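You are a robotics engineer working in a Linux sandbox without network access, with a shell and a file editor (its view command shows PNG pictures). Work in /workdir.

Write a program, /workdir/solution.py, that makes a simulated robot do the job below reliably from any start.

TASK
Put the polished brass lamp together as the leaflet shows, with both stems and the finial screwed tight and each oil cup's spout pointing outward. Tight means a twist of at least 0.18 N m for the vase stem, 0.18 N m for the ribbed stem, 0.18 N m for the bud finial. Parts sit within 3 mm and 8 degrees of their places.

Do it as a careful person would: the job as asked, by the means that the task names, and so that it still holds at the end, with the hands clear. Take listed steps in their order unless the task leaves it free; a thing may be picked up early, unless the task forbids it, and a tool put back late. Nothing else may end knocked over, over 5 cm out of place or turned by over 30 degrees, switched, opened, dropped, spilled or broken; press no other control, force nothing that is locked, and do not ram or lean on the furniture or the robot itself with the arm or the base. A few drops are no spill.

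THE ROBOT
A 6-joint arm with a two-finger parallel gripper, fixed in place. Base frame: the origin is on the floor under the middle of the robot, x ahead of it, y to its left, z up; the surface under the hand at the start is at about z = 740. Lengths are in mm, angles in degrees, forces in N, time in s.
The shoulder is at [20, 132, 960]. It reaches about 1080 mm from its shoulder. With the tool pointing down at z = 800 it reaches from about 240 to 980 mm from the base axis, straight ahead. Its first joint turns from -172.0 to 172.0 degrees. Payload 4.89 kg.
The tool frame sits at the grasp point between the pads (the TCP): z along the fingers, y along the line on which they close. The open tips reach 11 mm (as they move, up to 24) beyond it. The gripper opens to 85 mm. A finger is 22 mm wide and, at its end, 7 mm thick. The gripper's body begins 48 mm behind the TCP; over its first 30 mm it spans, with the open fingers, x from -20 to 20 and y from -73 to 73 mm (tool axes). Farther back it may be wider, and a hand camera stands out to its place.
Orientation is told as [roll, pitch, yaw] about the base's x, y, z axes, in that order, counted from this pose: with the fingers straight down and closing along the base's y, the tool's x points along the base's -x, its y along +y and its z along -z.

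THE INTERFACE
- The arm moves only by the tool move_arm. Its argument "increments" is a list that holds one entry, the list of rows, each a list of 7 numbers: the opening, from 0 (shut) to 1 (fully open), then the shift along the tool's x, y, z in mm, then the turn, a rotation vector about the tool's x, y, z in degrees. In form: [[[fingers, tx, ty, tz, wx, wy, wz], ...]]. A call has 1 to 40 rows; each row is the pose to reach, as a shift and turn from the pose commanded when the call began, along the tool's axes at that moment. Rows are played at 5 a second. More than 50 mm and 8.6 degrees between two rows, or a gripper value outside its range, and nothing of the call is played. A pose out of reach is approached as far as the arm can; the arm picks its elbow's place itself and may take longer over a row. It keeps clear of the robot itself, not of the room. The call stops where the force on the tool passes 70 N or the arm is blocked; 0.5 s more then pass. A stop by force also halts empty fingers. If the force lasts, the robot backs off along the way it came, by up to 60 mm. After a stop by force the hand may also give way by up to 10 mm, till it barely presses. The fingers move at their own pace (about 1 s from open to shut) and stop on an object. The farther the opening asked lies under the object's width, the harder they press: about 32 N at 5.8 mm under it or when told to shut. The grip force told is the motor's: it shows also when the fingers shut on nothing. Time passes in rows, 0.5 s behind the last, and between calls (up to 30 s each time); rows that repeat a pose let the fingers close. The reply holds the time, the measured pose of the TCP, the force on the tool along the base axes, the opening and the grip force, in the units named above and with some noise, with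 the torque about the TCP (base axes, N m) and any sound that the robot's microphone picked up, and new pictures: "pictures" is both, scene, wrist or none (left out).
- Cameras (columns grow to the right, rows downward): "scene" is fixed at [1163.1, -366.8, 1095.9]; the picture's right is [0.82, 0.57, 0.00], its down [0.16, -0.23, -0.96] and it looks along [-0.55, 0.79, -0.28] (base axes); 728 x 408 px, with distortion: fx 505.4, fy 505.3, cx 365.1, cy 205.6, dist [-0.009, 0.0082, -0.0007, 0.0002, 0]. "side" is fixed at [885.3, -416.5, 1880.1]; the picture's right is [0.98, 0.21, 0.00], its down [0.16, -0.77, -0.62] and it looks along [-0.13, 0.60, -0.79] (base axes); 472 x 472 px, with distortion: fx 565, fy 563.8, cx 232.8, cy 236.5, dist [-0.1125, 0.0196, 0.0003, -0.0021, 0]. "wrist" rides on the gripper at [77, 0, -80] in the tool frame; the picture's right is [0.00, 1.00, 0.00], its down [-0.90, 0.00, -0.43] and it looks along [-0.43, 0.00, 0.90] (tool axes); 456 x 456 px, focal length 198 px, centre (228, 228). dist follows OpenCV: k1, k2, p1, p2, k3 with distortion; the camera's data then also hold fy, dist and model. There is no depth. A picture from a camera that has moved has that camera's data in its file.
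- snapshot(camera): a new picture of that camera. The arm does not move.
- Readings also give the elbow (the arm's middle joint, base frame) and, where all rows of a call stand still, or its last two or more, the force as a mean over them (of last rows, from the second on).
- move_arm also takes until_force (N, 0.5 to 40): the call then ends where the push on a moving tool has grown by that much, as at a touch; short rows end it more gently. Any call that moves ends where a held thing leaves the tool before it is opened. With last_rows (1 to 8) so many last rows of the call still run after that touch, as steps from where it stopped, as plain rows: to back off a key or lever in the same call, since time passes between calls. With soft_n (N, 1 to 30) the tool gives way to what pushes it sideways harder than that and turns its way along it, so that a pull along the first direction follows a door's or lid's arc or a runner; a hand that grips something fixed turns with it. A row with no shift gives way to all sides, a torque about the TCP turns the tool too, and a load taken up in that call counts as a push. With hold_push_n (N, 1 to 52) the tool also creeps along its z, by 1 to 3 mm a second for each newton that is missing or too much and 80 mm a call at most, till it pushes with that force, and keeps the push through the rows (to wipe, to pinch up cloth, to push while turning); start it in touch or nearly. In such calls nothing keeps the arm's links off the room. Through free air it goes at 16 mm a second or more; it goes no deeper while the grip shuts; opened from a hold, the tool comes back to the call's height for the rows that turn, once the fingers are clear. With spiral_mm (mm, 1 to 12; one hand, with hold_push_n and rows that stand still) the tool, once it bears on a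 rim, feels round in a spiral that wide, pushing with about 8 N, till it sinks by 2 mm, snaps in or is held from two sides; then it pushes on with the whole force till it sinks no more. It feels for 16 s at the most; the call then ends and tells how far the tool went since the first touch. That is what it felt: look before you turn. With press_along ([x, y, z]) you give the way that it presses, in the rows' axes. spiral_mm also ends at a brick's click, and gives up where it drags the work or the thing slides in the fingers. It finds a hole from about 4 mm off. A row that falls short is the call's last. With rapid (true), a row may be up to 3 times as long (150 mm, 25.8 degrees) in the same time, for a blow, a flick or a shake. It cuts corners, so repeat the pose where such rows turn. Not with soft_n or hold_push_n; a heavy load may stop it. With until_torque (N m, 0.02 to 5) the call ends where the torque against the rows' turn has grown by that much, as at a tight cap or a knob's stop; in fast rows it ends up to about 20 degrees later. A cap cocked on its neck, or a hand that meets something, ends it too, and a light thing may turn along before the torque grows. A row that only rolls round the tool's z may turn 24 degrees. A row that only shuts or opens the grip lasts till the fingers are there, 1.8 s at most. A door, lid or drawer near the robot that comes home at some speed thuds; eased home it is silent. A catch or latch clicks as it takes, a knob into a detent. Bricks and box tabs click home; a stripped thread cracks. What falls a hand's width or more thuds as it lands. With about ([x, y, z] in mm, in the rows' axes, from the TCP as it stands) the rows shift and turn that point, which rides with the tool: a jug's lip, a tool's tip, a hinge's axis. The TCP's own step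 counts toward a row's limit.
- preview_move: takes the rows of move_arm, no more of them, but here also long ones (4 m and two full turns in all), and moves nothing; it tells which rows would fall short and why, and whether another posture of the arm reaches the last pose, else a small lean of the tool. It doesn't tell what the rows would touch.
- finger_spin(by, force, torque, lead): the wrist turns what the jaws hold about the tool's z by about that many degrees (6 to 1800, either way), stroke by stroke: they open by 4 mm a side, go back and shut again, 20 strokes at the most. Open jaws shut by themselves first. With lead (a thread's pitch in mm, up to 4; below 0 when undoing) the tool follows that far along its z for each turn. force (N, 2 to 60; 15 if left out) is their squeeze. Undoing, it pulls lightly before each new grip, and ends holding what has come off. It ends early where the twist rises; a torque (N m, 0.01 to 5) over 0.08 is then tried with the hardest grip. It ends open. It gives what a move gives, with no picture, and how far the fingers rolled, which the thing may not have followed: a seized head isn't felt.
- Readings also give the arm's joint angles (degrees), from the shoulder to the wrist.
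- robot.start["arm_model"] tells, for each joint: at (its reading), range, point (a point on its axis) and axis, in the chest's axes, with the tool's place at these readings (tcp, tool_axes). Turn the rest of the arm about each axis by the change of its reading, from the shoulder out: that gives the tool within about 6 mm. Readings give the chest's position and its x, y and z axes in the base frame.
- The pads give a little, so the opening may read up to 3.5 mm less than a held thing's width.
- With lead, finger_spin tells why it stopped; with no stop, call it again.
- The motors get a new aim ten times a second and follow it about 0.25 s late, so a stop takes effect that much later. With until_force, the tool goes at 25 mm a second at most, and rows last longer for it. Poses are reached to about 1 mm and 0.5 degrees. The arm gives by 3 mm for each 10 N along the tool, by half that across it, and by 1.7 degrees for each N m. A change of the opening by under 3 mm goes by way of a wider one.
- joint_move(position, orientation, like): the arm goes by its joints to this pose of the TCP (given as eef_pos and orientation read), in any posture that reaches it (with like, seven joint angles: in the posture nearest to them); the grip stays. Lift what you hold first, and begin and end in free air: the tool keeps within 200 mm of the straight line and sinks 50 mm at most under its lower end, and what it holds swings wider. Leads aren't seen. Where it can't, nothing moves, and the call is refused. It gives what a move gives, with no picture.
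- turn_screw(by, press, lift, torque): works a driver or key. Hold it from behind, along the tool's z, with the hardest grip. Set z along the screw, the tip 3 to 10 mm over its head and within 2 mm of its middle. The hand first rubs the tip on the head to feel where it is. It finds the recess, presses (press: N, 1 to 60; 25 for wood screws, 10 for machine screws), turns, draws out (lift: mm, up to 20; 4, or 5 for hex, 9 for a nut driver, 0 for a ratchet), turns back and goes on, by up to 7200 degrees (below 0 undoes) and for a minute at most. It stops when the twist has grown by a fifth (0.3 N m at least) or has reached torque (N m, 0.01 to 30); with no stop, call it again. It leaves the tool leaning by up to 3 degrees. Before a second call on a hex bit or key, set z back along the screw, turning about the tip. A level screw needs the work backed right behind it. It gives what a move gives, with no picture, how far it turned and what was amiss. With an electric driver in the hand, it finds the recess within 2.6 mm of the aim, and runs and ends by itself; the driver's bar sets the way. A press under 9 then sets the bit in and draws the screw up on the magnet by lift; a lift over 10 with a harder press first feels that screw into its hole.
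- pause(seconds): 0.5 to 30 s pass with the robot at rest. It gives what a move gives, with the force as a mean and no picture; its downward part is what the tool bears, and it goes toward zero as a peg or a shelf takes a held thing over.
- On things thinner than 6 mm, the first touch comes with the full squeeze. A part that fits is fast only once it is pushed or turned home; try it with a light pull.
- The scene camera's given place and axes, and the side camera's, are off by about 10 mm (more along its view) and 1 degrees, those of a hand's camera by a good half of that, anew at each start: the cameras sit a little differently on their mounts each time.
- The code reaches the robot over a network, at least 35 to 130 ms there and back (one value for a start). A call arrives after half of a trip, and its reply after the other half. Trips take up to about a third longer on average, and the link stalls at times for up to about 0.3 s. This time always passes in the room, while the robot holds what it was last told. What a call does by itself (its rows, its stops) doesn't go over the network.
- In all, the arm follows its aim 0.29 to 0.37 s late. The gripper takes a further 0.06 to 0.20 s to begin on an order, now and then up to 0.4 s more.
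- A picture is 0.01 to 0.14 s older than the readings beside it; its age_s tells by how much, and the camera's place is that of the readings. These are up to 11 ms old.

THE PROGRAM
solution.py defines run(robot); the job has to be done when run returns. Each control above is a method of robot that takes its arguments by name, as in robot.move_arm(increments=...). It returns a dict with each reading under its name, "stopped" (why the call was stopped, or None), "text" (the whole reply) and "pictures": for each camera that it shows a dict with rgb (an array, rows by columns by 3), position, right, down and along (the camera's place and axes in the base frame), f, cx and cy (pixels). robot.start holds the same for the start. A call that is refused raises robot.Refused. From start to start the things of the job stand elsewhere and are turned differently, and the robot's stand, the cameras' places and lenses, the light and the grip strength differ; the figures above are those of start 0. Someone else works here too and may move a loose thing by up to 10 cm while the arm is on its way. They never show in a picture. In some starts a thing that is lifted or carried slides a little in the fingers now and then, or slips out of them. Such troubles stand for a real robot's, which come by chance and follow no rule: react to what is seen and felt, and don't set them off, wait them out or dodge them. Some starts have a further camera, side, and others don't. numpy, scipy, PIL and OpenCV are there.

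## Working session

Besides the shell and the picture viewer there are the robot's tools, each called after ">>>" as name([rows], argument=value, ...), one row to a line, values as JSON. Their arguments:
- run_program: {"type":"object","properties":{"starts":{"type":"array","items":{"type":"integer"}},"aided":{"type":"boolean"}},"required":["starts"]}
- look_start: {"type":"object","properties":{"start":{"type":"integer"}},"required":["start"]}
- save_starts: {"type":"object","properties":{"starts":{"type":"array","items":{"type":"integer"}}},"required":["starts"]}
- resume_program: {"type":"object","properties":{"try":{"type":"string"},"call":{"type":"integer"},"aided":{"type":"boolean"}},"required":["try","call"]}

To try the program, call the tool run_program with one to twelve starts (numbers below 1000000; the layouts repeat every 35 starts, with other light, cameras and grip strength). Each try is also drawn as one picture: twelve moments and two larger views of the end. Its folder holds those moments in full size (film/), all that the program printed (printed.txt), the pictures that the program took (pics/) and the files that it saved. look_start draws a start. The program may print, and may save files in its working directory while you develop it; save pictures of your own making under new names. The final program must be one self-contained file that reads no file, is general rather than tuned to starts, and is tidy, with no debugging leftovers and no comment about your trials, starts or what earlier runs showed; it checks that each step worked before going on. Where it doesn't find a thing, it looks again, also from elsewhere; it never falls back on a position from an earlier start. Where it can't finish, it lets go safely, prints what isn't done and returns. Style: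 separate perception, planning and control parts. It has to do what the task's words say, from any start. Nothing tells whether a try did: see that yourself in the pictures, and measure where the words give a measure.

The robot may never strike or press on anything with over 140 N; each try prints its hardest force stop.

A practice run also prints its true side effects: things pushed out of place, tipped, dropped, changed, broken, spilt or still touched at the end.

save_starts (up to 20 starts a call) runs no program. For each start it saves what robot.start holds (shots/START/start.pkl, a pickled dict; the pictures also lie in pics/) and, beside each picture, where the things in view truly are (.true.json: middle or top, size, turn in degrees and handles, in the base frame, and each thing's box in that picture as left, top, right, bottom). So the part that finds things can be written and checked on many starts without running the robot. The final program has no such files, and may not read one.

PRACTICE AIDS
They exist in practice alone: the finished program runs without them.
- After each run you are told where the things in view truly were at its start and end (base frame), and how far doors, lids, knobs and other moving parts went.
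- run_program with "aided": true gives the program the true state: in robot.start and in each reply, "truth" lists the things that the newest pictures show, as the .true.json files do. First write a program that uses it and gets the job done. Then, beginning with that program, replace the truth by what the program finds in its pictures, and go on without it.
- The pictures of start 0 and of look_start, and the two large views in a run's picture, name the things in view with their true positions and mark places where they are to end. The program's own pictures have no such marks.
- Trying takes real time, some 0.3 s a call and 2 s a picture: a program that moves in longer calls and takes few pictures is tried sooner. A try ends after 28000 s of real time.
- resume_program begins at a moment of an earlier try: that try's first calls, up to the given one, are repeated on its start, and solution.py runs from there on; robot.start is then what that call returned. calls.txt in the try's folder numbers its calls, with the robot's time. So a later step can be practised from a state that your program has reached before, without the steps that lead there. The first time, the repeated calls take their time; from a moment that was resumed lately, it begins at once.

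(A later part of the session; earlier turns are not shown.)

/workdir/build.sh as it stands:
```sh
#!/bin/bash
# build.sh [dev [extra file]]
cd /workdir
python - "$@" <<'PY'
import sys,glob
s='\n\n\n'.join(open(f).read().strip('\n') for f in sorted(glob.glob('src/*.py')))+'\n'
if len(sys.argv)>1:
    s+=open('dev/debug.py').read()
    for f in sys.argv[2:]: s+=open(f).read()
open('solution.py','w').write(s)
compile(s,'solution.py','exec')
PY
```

```bash
cd /workdir && cat src/30_control.py; sed -n 1,300p src/40_job.py
```

```text
# ======================================================================================
# Control
# ======================================================================================

FINGERS_DOWN = np.diag([-1.0, 1.0, -1.0])


class Arm:
    """The robot's controls, in poses of the base frame."""

    def __init__(self, robot):
        self.robot = robot
        self.reading = robot.start
        self.aperture = min(self.width, OPEN)
        self.holding = 0.0      # the width of what is being carried

    @property
    def pose(self):
        turn = Rotation.from_euler("xyz", self.reading["orientation"], degrees=True).as_matrix()
        return Pose(np.array(self.reading["eef_pos"], float), turn @ FINGERS_DOWN)

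    @property
    def width(self):
        return self.reading["width"]

    @property
    def stopped(self):
        return self.reading["stopped"] or ""

    def call(self, control, **arguments):
        try:
            self.reading = getattr(self.robot, control)(**arguments)
        except self.robot.Refused as refusal:
            raise Setback(f"the robot refused a call: {refusal}") from refusal
        slipped = abs(self.width - self.holding) > 3.0 or "left the tool" in self.stopped
        if self.holding and slipped:
            self.holding = 0.0
            raise Setback("the part has slipped in the fingers, or out of them")

    def play(self, rows, **options):
        rows = [[self.aperture / OPEN, *map(float, row)] for row in rows]
        self.call("move_arm", increments=[rows], **options)

    def follow(self, poses, **options):
        """Plays the poses, one to a row. Returns False if the robot stopped on the way."""
        for first in range(0, len(poses), 40):
            back = self.pose.inverse()
            steps = [back.then(pose) for pose in poses[first:first + 40]]
            self.play([np.r_[step.p, Rotation.from_matrix(step.R).as_rotvec(degrees=True)]
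                       for step in steps], **options)
            if self.stopped:
                return False
        return True

    def move(self, *waypoints, step=40.0):
        """Goes through the waypoints, and halts at each so that no corner is cut."""
        poses, start = [], self.pose
        for goal in waypoints:
            leg = between(start, goal, step, 7.0)
            poses += [leg.at(k) for k in range(len(leg.p))] + [goal] * 2
            start = goal
        arrived = self.follow(poses)
        if arrived and 8 < np.linalg.norm(self.pose.p - start.p) < 40:
            arrived = self.follow([start] * 3)
        if not arrived or np.linalg.norm(self.pose.p - start.p) > 8:
            raise Setback(self.stopped or "the arm fell short of its aim")

    def feel(self, goal, force, step):
        """Goes straight to goal. Returns True if it touched something first."""
        leg = between(self.pose, goal, step, 2.0)
        return not self.follow([leg.at(k) for k in range(len(leg.p))], until_force=force)

    def trim(self, goal, tolerance, tries=6):
        """Repeats a small correction until the hand is close to goal."""
        for _ in range(tries):
            error = self.pose.p - goal.p
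            if max(np.hypot(*error[:2]), abs(error[2])) < tolerance:
                return
            self.move(goal)

    def grip(self, aperture):
        """Sets the fingers; 0 squeezes."""
        self.aperture, self.holding = min(aperture, OPEN), 0.0
        self.play(np.zeros((3, 6)))

    def let_go(self):
        self.grip(self.width + JAW_ROOM)

    def press_down(self, depth, **options):
        """Creeps along the fingers, by about that depth, until the load bears."""
        self.play(np.zeros((int(depth / 3) + 7, 6)), hold_push_n=6.0, **options)

    def spin(self, angle, torque):
        """Turns what is between the fingers along its thread.

        Returns the angle rolled, and the twist at which it stopped (0 if it did not stop).
        """
        self.holding = 0.0
        self.call("finger_spin", by=angle, force=20, torque=torque, lead=PITCH * np.sign(angle))
        self.aperture = self.width
        rolled = abs(self.reading.get("fingers rolled", 0.0))
        if "torque asked for" in self.stopped:
            return rolled, torque
        figure = re.search(r"([\d.]+) N m", self.stopped)
        return rolled, float(figure[1]) if figure else 0.0

    def swivel(self, pivot, angle):
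        """Turns the hand slowly about the vertical through pivot."""
        hand = self.pose.shifted(-pivot)
        shares = np.r_[np.linspace(0, 1, int(abs(angle) / 3) + 3)[1:], 1, 1]
        poses = [Pose(pivot, rotation(UP * angle * share)).then(hand) for share in shares]
        if not self.follow(poses):
            raise Setback(self.stopped)

    def picture(self):
        return self.robot.snapshot(camera="wrist")["pictures"]["wrist"]
# ======================================================================================
# The job
# ======================================================================================

FULL_TWIST = 0.5    # aimed at, as the wrist reads it while it turns
LEAST_TWIST = 0.27  # the least such reading that leaves a part tight
MOST_SLIDE = 13.0   # how far a part can slide in the fingers and still be held
SHUT = 1.5          # fingers that close farther than this hold nothing
AIMED = 3.5         # by how much a cup or the bowl may be turned from its place when put on
STILL_AIMED = 6.5   # the same at the end
MOST_SETBACKS = 14  # in a row, without a part added to the lamp
MOST_STEPS = 250
TROUBLES = (Setback, ValueError, IndexError, cv2.error)


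def without(kinds, parts):
    """The kinds that are left when one is struck out for each of the parts."""
    kinds = list(kinds)
    for part in parts:
        kinds.remove(part.kind)
    return kinds


def move_together(parts, pose):
    """Notes that the first of the parts has this pose now, and that the others have gone along."""
    change = pose.then(parts[0].pose.inverse())
    for part in parts:
        part.pose = change.then(part.pose)


class Lookout:
    """Keeps track of where the parts are, and moves the hand among them."""

    def __init__(self, robot):
        self.arm = Arm(robot)
        self.mount = np.zeros(6)
        self.lens = self.look()
        self.table = TableMap()
        self.loose = []     # parts on the table
        self.lamp = []      # parts in their places, from the foot up
        self.load = None    # the part in the hand, with its pose in the tool frame
        self.surveyed = False
        self.setbacks = 0

    @property
    def remaining(self):
        return without(ORDER, self.lamp)

    @property
    def missing(self):
        return without(self.remaining, self.loose)

    @property
    def ring(self):
        return next((part for part in self.lamp if part.kind is RING), None)

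    def others(self, part=None):
        return [other for other in self.loose + self.lamp if other is not part]

    def room(self, part=None):
        return Room(self.others(part), self.table.leaflet, 0.0 if self.surveyed else RIBBED.height)

    def travel(self, goal):
        opening = max(self.arm.width, self.arm.aperture)
        route = Route(self.room(), self.arm.pose, goal, opening, self.load)
        self.arm.move(*route.waypoints(), step=30.0 if self.load else 45.0)

    def withdraw(self):
        """Takes the hand, and its load with it, out of a tight place."""
        pose = plan_withdrawal(self.room(), self.arm.pose, self.arm.width, self.load)
        if pose is not None:
            self.arm.move(pose, step=14.0)

    def look(self):
        return View(self.arm.picture(), self.arm.pose, self.arm.width, self.mount)

    def look_from(self, pose):
        self.travel(pose)
        if self.arm.aperture < OPEN:
            self.arm.grip(OPEN)
        return self.look()

    def look_at(self, target, radius, distance, **wishes):
        return self.look_from(
            plan_view(self.room(), self.arm.pose, self.lens, target, radius, distance, **wishes))

    def sweep(self):
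        """Pictures from high up, as far as the table goes; each setback changes their places."""
        span, roll = (700, 640, 760)[self.setbacks % 3], (90, -90, 45, -45)[self.setbacks % 4]
        views, first = [], bearing(self.arm.pose.p - SHOULDER)
        for angles in (first + np.arange(0, 141, 20), first - np.arange(20, 141, 20)):
            for angle in angles[np.abs(angles) < 150]:
                ahead = self.table.cells[self.table.top()] - SHOULDER
                ahead = ahead[np.abs(wrap(bearing(ahead) - angle)) < 11]
                if views and np.sum(np.hypot(*ahead[:, :2].T) < 1100) < 200:
                    break
                views.append(self.look_from(overhead(angle, span, roll)))
                self.table.add(views[-1])
        return views

    def calibrate(self, overview):
        """Fits the hand camera's mount to pictures of the foot or the drip plate."""
        discs = [part for view in overview for blob in find_blobs(view, self.table, [])
                 for part in [match_blob(FOOT, blob)]
                 if blob.whole and part is not None and agreement(part, [view]) > 0.7]
        if not discs:
            raise Setback("neither the foot nor the drip plate was seen")
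        place = min(discs, key=lambda part: abs(flat_distance(part.pose.p, SHOULDER) - 600)).pose.p
        inward = bearing(SHOULDER - place)
        looks = (120, 225, 20), (60, 320, 0), (0, 225, 20), (0, 215, 0), (-120, 225, 20)
        views = [self.look_at(place, FOOT.radius, far, slant=slant, roll=roll, side=inward - roll)
                 for roll, far, slant in looks]
        self.mount = fit_mount(place, views).mount
        for view in [self.lens, *overview, *views]:
            view.set_mount(self.mount)
        return views

    def follow_lamp(self, view, tolerance):
        """Finds the lamp in the view, in case it has been moved. Returns whether it was seen."""
        lamp = joined(self.lamp)
        fit = fit_outline(lamp, [view], self.loose)
        if fit.support < 0.7:
            guesses = [centred_on(lamp, blob) for blob in find_blobs(view, self.table, self.loose)
                       if flat_distance(blob.place, lamp.pose.p) < 250]
            fits = [fit_outline(guess, [view], self.loose, reaches=(20, 12, 6, 3, 2, 2))
                    for guess in guesses]
            fit = max([fit, *fits], key=lambda fit: fit.support)
        if fit.support > 0.5 and max(flat_distance(fit.pose.p, lamp.pose.p),
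                                     0.75 * abs(wrap(fit.pose.yaw - lamp.pose.yaw))) > tolerance:
            move_together(self.lamp, fit.pose)
        return fit.support > 0.5

    def measure_lamp(self, tolerance=3.5):
        lamp = joined(self.lamp)
        wishes = dict(slant=15, side=100 * self.setbacks) if self.setbacks > 1 else {}
        view = self.look_at(lamp.pose.p + UP * 40, lamp.kind.radius + 6,
                            180 + 0.8 * lamp.kind.height, **wishes)
        if not self.follow_lamp(view, tolerance):
            raise Setback("the lamp was not seen in its place")

    def measure_ring(self):
        """Finds the ring, with the cups on it; it turns along a little when a part is screwed."""
        parts = [part for part in self.lamp if part.kind in (RING, CUP)]
        others = [other for other in self.others() if other not in parts]
        crown = joined(parts)
        view = self.look_at(crown.pose.p, crown.kind.radius + 10, 215 + 15 * self.setbacks)
        fits = [fit_outline(crown.turned(turn), [view], others, reaches=(14, 8, 5, 3, 2, 2))
                for turn in (0, -18, 18, 36)]
        fit = max(fits, key=lambda fit: fit.support * fit.count)
        if fit.support < 0.5:
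            raise Setback("the ring was not seen in its place")
        move_together(parts, fit.pose)

    def turn_error(self, part):
        """How far a cup or the bowl is turned from its place; None if it is not seen there."""
        kind, ring = part.kind, self.ring.pose
        outward = bearing(part.pose.p - (ring.p if kind is CUP else SHOULDER))
        looks = {CUP: ((0, None), (25, outward), (25, outward + 90), (25, outward - 90)),
                 BOWL: ((40, outward + 90), (40, outward - 90), (30, outward + 180))}
        guesses = [part.turned(turn * (30 if kind is CUP else 14)) for turn in (0, -1, 1)]
        for slant, side in looks[kind]:
            view = self.look_at(part.middle(), kind.radius + 6, 150, slant=slant, side=side)
            fits = [fit_outline(guess, [view], self.others(part), reaches=(12, 8, 5, 3, 2, 2))
                    for guess in guesses]
            fit = max(fits, key=lambda fit: fit.support * fit.count)
            if fit.support > 0.7 and fit.count > 30 and flat_distance(fit.pose.p, part.pose.p) < 6:
                wanted = bearing(fit.pose.p - ring.p) if kind is CUP else ring.yaw + BOWL_TURN
                return wrap(fit.pose.yaw - wanted, kind.period)
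        return None

    def search(self, views, wanted, attempt):
        """Looks closely at all brass in the views that no known part explains."""
        slant, turn = ((25, None), (5, None), (35, 90), (35, 270))[attempt]
        known, guesses = self.others(), []
        hints = [blob.place for view in views for blob in find_blobs(view, self.table, known)
                 if view.scale(blob.place) < 2.8]
        while hints:
            place = min(hints, key=lambda hint: flat_distance(hint, self.arm.pose.p))
            side = turn and turn + bearing(place - SHOULDER)
            views.append(self.look_at(place, 45, 225, slant=slant, side=side))
            guesses += guess_parts(views[-1], self.table, wanted, known,
                                   fallen=bool(self.setbacks or attempt), split=attempt > 0)
            sure = [part for part in guesses if agreement(part, views, known) > 0.72]
            hints = [hint for hint in hints if flat_distance(hint, place) > 30 and all(
                flat_distance(hint, part.middle()) > part.kind.radius + 18 for part in sure)]
        return choose_parts(guesses, views, wanted, known)

    def survey(self):
        """Finds the lamp and every part that is not yet in it."""
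        views = self.sweep()
        if self.table.leaflet is None:
            self.table.finish()
        if not self.mount.any():
            views += self.calibrate(views)
        if self.lamp:
            middle = self.lamp[0].middle()
            self.follow_lamp(min(views, key=lambda view: flat_distance(view.camera.p, middle)), 8.0)
        afresh = self.setbacks % 5 == 4
        self.loose = [part for part in self.loose
                      if not afresh and agreement(part, views, self.others(part)) > 0.65]
        for attempt in range(4):
            if self.missing and self.lamp and attempt == 2:
                views += [self.look_at(self.lamp[0].pose.p, 130, 330, slant=35, side=side)
                          for side in (0, 120, 240)]
            if self.missing:
                self.loose += self.search(views, self.missing, attempt)
        self.surveyed = True
        if self.lamp:
            self.measure_lamp(tolerance=1.5)
        if self.ring:
            self.measure_ring()

    def locate(self, part):
        """Measures a loose part's pose from close by, and makes sure of the room around it."""
        kind, others = part.kind, self.others(part)
        distance = 105 + 1.1 * kind.radius + 0.3 * kind.height
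        for attempt in range(3):
            radius = max(kind.radius, 0.6 * kind.height * part.tipped) + 6
            views = [self.look_at(part.middle(), radius, distance)]
            guesses = [part, *guess_parts(views[0], self.table, [kind], others, split=attempt > 0)]
            found = choose_parts(guesses, views, [kind], others)
            if found and (found[0].tipped or views[0].slant(found[0].middle()) > 18 or attempt):
                middle = found[0].middle()
                side = bearing(views[0].camera.p - middle) + 90
                views.append(self.look_at(middle, kind.radius + 12, distance, slant=35, side=side))
                guesses += guess_parts(views[1], self.table, [kind], others, split=attempt > 0)
                found = choose_parts(guesses, views, [kind], others)
            if not found:
                continue
            fit = fit_outline(found[0], views, others)
            before, part.pose = part.middle(), fit.pose
            strays = [blob for blob in find_blobs(views[0], self.table, self.others(), 10)
                      if flat_distance(blob.place, part.pose.p) < 150]
            if strays and self.setbacks < 3:
                raise Setback(f"something has been moved near the {kind.name}")
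            if flat_distance(before, part.middle()) < 25 and fit.support > 0.6:
                return
        if part in self.loose:
            self.loose.remove(part)
        raise Setback(f"the {kind.name} is not where it was")


class Handler(Lookout):
    """Takes parts up from the table and sets them down."""

    def __init__(self, robot):
        super().__init__(robot)
        self.grasp = None

    def reach_round(self, part, grasp, check=True):
        """Brings the open fingers to both sides of the part."""
        arm, name = self.arm, part.kind.name
        arm.grip(grasp.width + JAW_ROOM)
        self.travel(grasp.pose.shifted(grasp.approach))
        if check:
            fit = fit_outline(part, [self.look()], self.others(part), reaches=(6, 3, 2))
            if fit.support < 0.4 or part.distance_to(Part(part.kind, fit.pose)) > 3.5:
                raise Setback(f"the {name} is not under the hand")
        if arm.feel(grasp.pose, 4.0, 4.0) and np.linalg.norm(arm.pose.p - grasp.pose.p) > 3:
            raise Setback(f"the hand met something on its way to the {name}")
        arm.trim(grasp.pose, 0.6)

    def squeeze(self, part, grasp):
        self.arm.grip(0.0)
        leeway = 8.0 if part.tipped else 0.0
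        if not -3.5 - leeway < self.arm.width - grasp.width < 2.5 + leeway:
            raise Setback(f"the fingers did not close properly on the {part.kind.name}")

    def pick(self, part, grasp):
        self.reach_round(part, grasp)
        self.squeeze(part, grasp)
        held = self.arm.pose.inverse().then(part.pose)
        held.p[1] = grasp.pose.inverse().then(part.pose).p[1]   # the closing fingers centre it
        self.load, self.grasp, self.arm.holding = Part(part.kind, held), grasp, self.arm.width
        self.loose.remove(part)
        self.arm.move(self.arm.pose.raised(12), step=6.0)

    def release(self):
        self.load = None
        self.arm.let_go()

    def set_down(self):
        """Puts the load on a free spot of the table that is well within reach."""
        kind = self.load.kind
        pose = plan_parking(self.table, self.load, self.grasp, self.arm.pose, self.loose, self.lamp)
        self.travel(pose.raised(HOVER + 6))
        self.arm.feel(pose.raised(-2 if tip_height(pose, self.grasp.width) > 3 else 0),
                      2.0 + 0.03 * kind.radius, 1.5)
        part = Part(kind, self.arm.pose.then(self.load.pose))
        axes = part.pose.R if part.tipped else rotation(UP * part.pose.yaw)
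        self.loose.append(Part.resting(kind, part.middle(), axes))
        self.release()
        self.withdraw()

    def bring_in(self, part):
        """Moves a part toward where it stands upright and can be taken from straight above."""
        self.locate(part)
        if plan_any_grasp(self.room(part), part) is None:
            part = self.in_the_way(part)
            self.locate(part)
```

```bash
cd /workdir && sed -n 300,600p src/40_job.py
```

```text
            self.locate(part)
        grasp = plan_any_grasp(self.room(part), part)
        if grasp is None:
            raise Setback(f"the {part.kind.name} cannot be reached")
        self.pick(part, grasp)
        self.set_down()

    def in_the_way(self, part):
        """The nearest of the neighbours that keep the hand from this part."""
        near = [other for other in self.loose if other is not part and part.distance_to(other) < 220
                and plan_any_grasp(self.room(other), other)]
        near.sort(key=lambda other: part.distance_to(other) - other.kind.radius)
        for count, other in enumerate(near, 1):
            rest = [thing for thing in self.others(part) if thing not in near[:count]]
            if plan_any_grasp(Room(rest, self.table.leaflet), part):
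                return other
        raise Setback(f"the {part.kind.name} cannot be reached")

    def most_awkward(self):
        """Of the parts that could not be fetched where they lie, the one with the most room."""
        def room_to_grasp(part):
            grasp = plan_any_grasp(self.room(part), part)
            return grasp.gap if grasp else -1.0

        site = lamp_site(self.lamp[0])
        awkward = [part for part in self.loose
                   if not is_handy(part, [other for other in self.loose if other is not part], site,
                                   self.table.leaflet, self.arm.pose)]
        return max(awkward, key=room_to_grasp, default=None)

    def slide_foot(self):
        """Slides the foot a little way by its rod, so that all of the lamp will be in reach."""
        foot = self.lamp[0]
        self.locate(foot)
        shift = lamp_site(foot) - foot.pose.p
        if not shift.any():
            return
        grasp = plain_grasp(foot, bearing(shift) + 90)
        self.reach_round(foot, grasp)
        self.squeeze(foot, grasp)
        self.arm.move(Pose(self.arm.pose.p + shift, grasp.pose.R), step=3.0)
        foot.pose = foot.pose.shifted(shift)
        self.arm.grip(30.0)
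        self.withdraw()
        self.locate(foot)


class Job(Handler):
    """Builds the lamp."""

    def __init__(self, robot):
        super().__init__(robot)
        self.pending = []   # the steps that are still owed to the part last put on
        self.turned = 0.0   # how far that part has been screwed

    def insert(self):
        """Lowers the load onto its rod or peg until it bears. Returns its place, and its slide.

        A part that has slid in the fingers bears early, so the depth alone may not tell whether
        it is on the rod. The hand then feels round, until it sinks or is held from two sides.
        """
        arm, kind = self.arm, self.load.kind
        place, pose = plan_seating(self.room(), self.load, arm.pose, lamp_places(kind, self.lamp))
        above = kind.entry - kind.seat
        depth, seated = above - kind.thread, pose.p[2] + kind.thread
        self.travel(pose.raised(above + HOVER))
        if not arm.feel(pose.raised(above + 3), 3.0, 3.0):
            arm.trim(pose.raised(above + 3), 0.5)
        arm.press_down(depth + 3)
        if arm.pose.p[2] > pose.p[2] + above - 2.0:
            arm.press_down(depth, spiral_mm=4.0)
            if not arm.stopped:
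                raise Setback(f"the hole of the {kind.name} was not found")
        if arm.pose.p[2] > seated + 2.0:
            arm.press_down(arm.pose.p[2] - seated)
        slide = arm.pose.p[2] - seated
        if not -2.5 < slide < MOST_SLIDE:
            raise Setback(f"the {kind.name} did not come to its seat")
        return place, slide

    def screw(self, part, angle):
        """Turns the part on its thread. Returns the twist at which it stopped, 0 if it did not.

        Where the pads slip, the hand goes down the thread alone; it is then raised again.
        """
        rolled, twist = self.arm.spin(angle, FULL_TWIST)
        self.turned += rolled
        sunk = plain_grasp(part, 0.0).pose.p[2] - self.arm.pose.p[2]
        if sunk > 1.5:
            self.arm.move(self.arm.pose.raised(sunk))
        return twist

    def run_down(self, part):
        """Screws the part between the fingers to the end of its thread. Returns the twist there.

        A part that binds early is undone, and one that spins on is pressed onto its thread.
        """
        arm, kind = self.arm, part.kind
        full = 360.0 * kind.thread / PITCH
        for _ in range(8):
            twist = self.screw(part, 1800)
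            if twist and self.turned > 0.75 * full:
                return twist
            if twist:
                arm.spin(-self.turned - 90, FULL_TWIST)
                self.turned = 0.0
            if twist or self.turned > full + 900:
                arm.grip(0.0)
                arm.press_down(kind.thread)
        raise Setback(f"the {kind.name} did not come to the end of its thread")

    def tighten(self, part):
        """Screws the part down. Where the pads slip before the full twist, it gets more strokes."""
        arm, kind = self.arm, part.kind
        standing = Part(kind, part.pose.raised(max(kind.thread - PITCH * self.turned / 360.0, 0)))
        grasp = plain_grasp(standing, arm.pose.yaw)
        if np.linalg.norm(arm.pose.p - grasp.pose.p) > 6:
            grasp = plan_upright_grasp(self.room(part), standing, arm.pose) or grasp
            self.reach_round(standing, grasp, check=False)
        twist = self.run_down(part)
        for _ in range(2):
            if twist < 0.8 * FULL_TWIST:
                twist = max(twist, self.screw(part, 200))
        move_together(self.lamp, Pose.upright(arm.pose.p, self.lamp[0].pose.yaw))
        arm.grip(kind.width + JAW_ROOM)
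        self.withdraw()
        if twist < LEAST_TWIST:
            raise Setback(f"the {kind.name} did not come tight")
        print(f"The {kind.name} is screwed down to {twist:.2f} N m.")

    def aim(self, part, tolerance=AIMED):
        """Turns a cup until its spout points outward, or the bowl until its lips match the arms."""
        for _ in range(4):
            error = self.turn_error(part)
            if error is None:
                self.lamp.remove(part)
                self.pending.pop(0)
                raise Setback(f"the {part.kind.name} was not seen in its place")
            if abs(error) < tolerance:
                return
            room, standing = self.room(part), part.turned(error)
            grasp = (plan_upright_grasp(room, standing, self.arm.pose)
                     or plan_leaning_grasp(room, standing)
                     or plain_grasp(standing, standing.pose.yaw))
            self.reach_round(standing, grasp, check=False)
            self.squeeze(standing, grasp)
            self.arm.swivel(part.pose.p, -error)
            self.arm.let_go()
            self.withdraw()
        raise Setback(f"the {part.kind.name} could not be turned the right way")

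    def note_seated(self, part):
        """Counts the part to the lamp, and lists the work and the checks that it still needs."""
        self.lamp.append(part)
        self.turned = 0.0
        steps = [partial(self.tighten, part)] if part.kind.thread else []
        steps.append(partial(self.aim, part) if part.kind in (CUP, BOWL) else self.measure_lamp)
        if part.kind in (RING, RIBBED, FINIAL):
            steps.append(self.measure_ring)
        if part.kind is FINIAL:
            steps += [partial(self.aim, cup, STILL_AIMED) for cup in self.lamp if cup.kind is CUP]
        self.pending[:0] = steps

    def add_to_lamp(self, kind):
        """Fetches a part of this kind and puts it on; of the cups, one that faces the robot."""
        part = min((part for part in self.loose if part.kind is kind),
                   key=lambda part: abs(wrap(part.pose.yaw - bearing(SHOULDER - part.pose.p))))
        self.locate(part)
        if kind is FOOT:
            self.loose.remove(part)
            self.lamp.append(part)
            return
        places = lamp_places(kind, self.lamp)
        grasp = plan_upright_grasp(self.room(part), part, self.arm.pose, places)
        if grasp is None:
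            self.bring_in(part)
            return
        self.pick(part, grasp)
        place, slide = self.insert()
        self.note_seated(Part(kind, place))
        if not kind.thread:
            self.release()
            self.withdraw()
        elif slide > 1.5:
            self.release()
            self.arm.feel(self.arm.pose.raised(-slide), 3.0, 1.0)
        self.load = None

    def feel_for(self, kind):
        """Tries by touch whether a part that slipped has fallen onto its rod or peg."""
        for place in lamp_places(kind, self.lamp)[:5 if kind is CUP else 1]:
            part = Part(kind, place.raised(kind.thread))
            grasp = plan_upright_grasp(self.room(), part, self.arm.pose)
            if grasp is None:
                continue
            self.reach_round(part, grasp, check=False)
            self.arm.grip(0.0)
            found = abs(self.arm.width - kind.width) < 3.5
            self.arm.grip(kind.width + JAW_ROOM)
            self.withdraw()
            if found:
                self.note_seated(Part(kind, place))
                return
        raise Setback(f"the {kind.name} was not found")

    def next_step(self):
        if not self.surveyed:
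            self.survey()
        elif self.lamp and self.missing and self.missing == self.remaining[:1]:
            self.feel_for(self.missing[0])
        elif self.missing:
            raise Setback("not found: " + ", ".join(kind.name for kind in self.missing))
        elif self.pending:
            self.pending[0]()
            self.pending.pop(0)
            if not self.pending:
                self.setbacks = 0
        elif self.lamp and (part := self.most_awkward()):
            self.bring_in(part)
        elif len(self.lamp) == 1 and (lamp_site(self.lamp[0]) != self.lamp[0].pose.p).any():
            self.slide_foot()
        else:
            self.add_to_lamp(self.remaining[0])

    def recover(self):
        """Frees the hand after a setback; the table is then looked over again."""
        arm = self.arm
        if arm.aperture == 0.0:
            arm.grip(0.0)
            if arm.width < SHUT:
                self.load = None
            elif self.load is None:
                arm.let_go()
            else:
                arm.holding = arm.width
                self.withdraw()
                self.set_down()
        self.withdraw()         # from among the parts that are known,
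        self.surveyed = False
        self.withdraw()         # and on to above any that are not

    def assemble(self):
        step = self.next_step
        for _ in range(MOST_STEPS):
            if not (self.remaining or self.pending) or self.setbacks >= MOST_SETBACKS:
                break
            try:
                step()
                step = self.next_step
            except TROUBLES as trouble:
                print(f"Looking again: {trouble}")
                self.setbacks += 1
                step = self.recover

    def leave(self):
        """Lets go of what is still held, where it cannot fall, and takes the hand clear."""
        arm = self.arm
        arm.holding = 0.0
        if self.load and arm.width >= SHUT:
            arm.feel(arm.pose.raised(2 - tip_height(arm.pose, arm.width)), 4.0, 4.0)
        self.release()
        self.withdraw()
        if self.lamp:
            side = bearing(self.lamp[0].pose.p - SHOULDER)
            self.travel(overhead(side - np.copysign(35, side), 560, 0))


def run(robot):
    job = Job(robot)
    job.assemble()
    try:
        job.leave()
    except TROUBLES as trouble:
        print(f"The hand could not be taken clear: {trouble}")
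    if job.remaining:
        print("Not put on: " + ", ".join(kind.name for kind in job.remaining))
    if job.pending:
        print(f"Not tightened or not checked: {job.lamp[-1].kind.name}")
    if not (job.remaining or job.pending):
        print("The lamp is together.")
```

```bash
cd /workdir && ./build.sh && grep -n -i -E "truth|debug|open\(|imwrite|pickle|trace" solution.py; wc -l solution.py; python -m pyflakes solution.py 2>&1 | head; awk 'length>100' solution.py | wc -l; cp solution.py tmp/solution_027.py
```

```text
1950 solution.py
python3.13: No module named pyflakes
0
```

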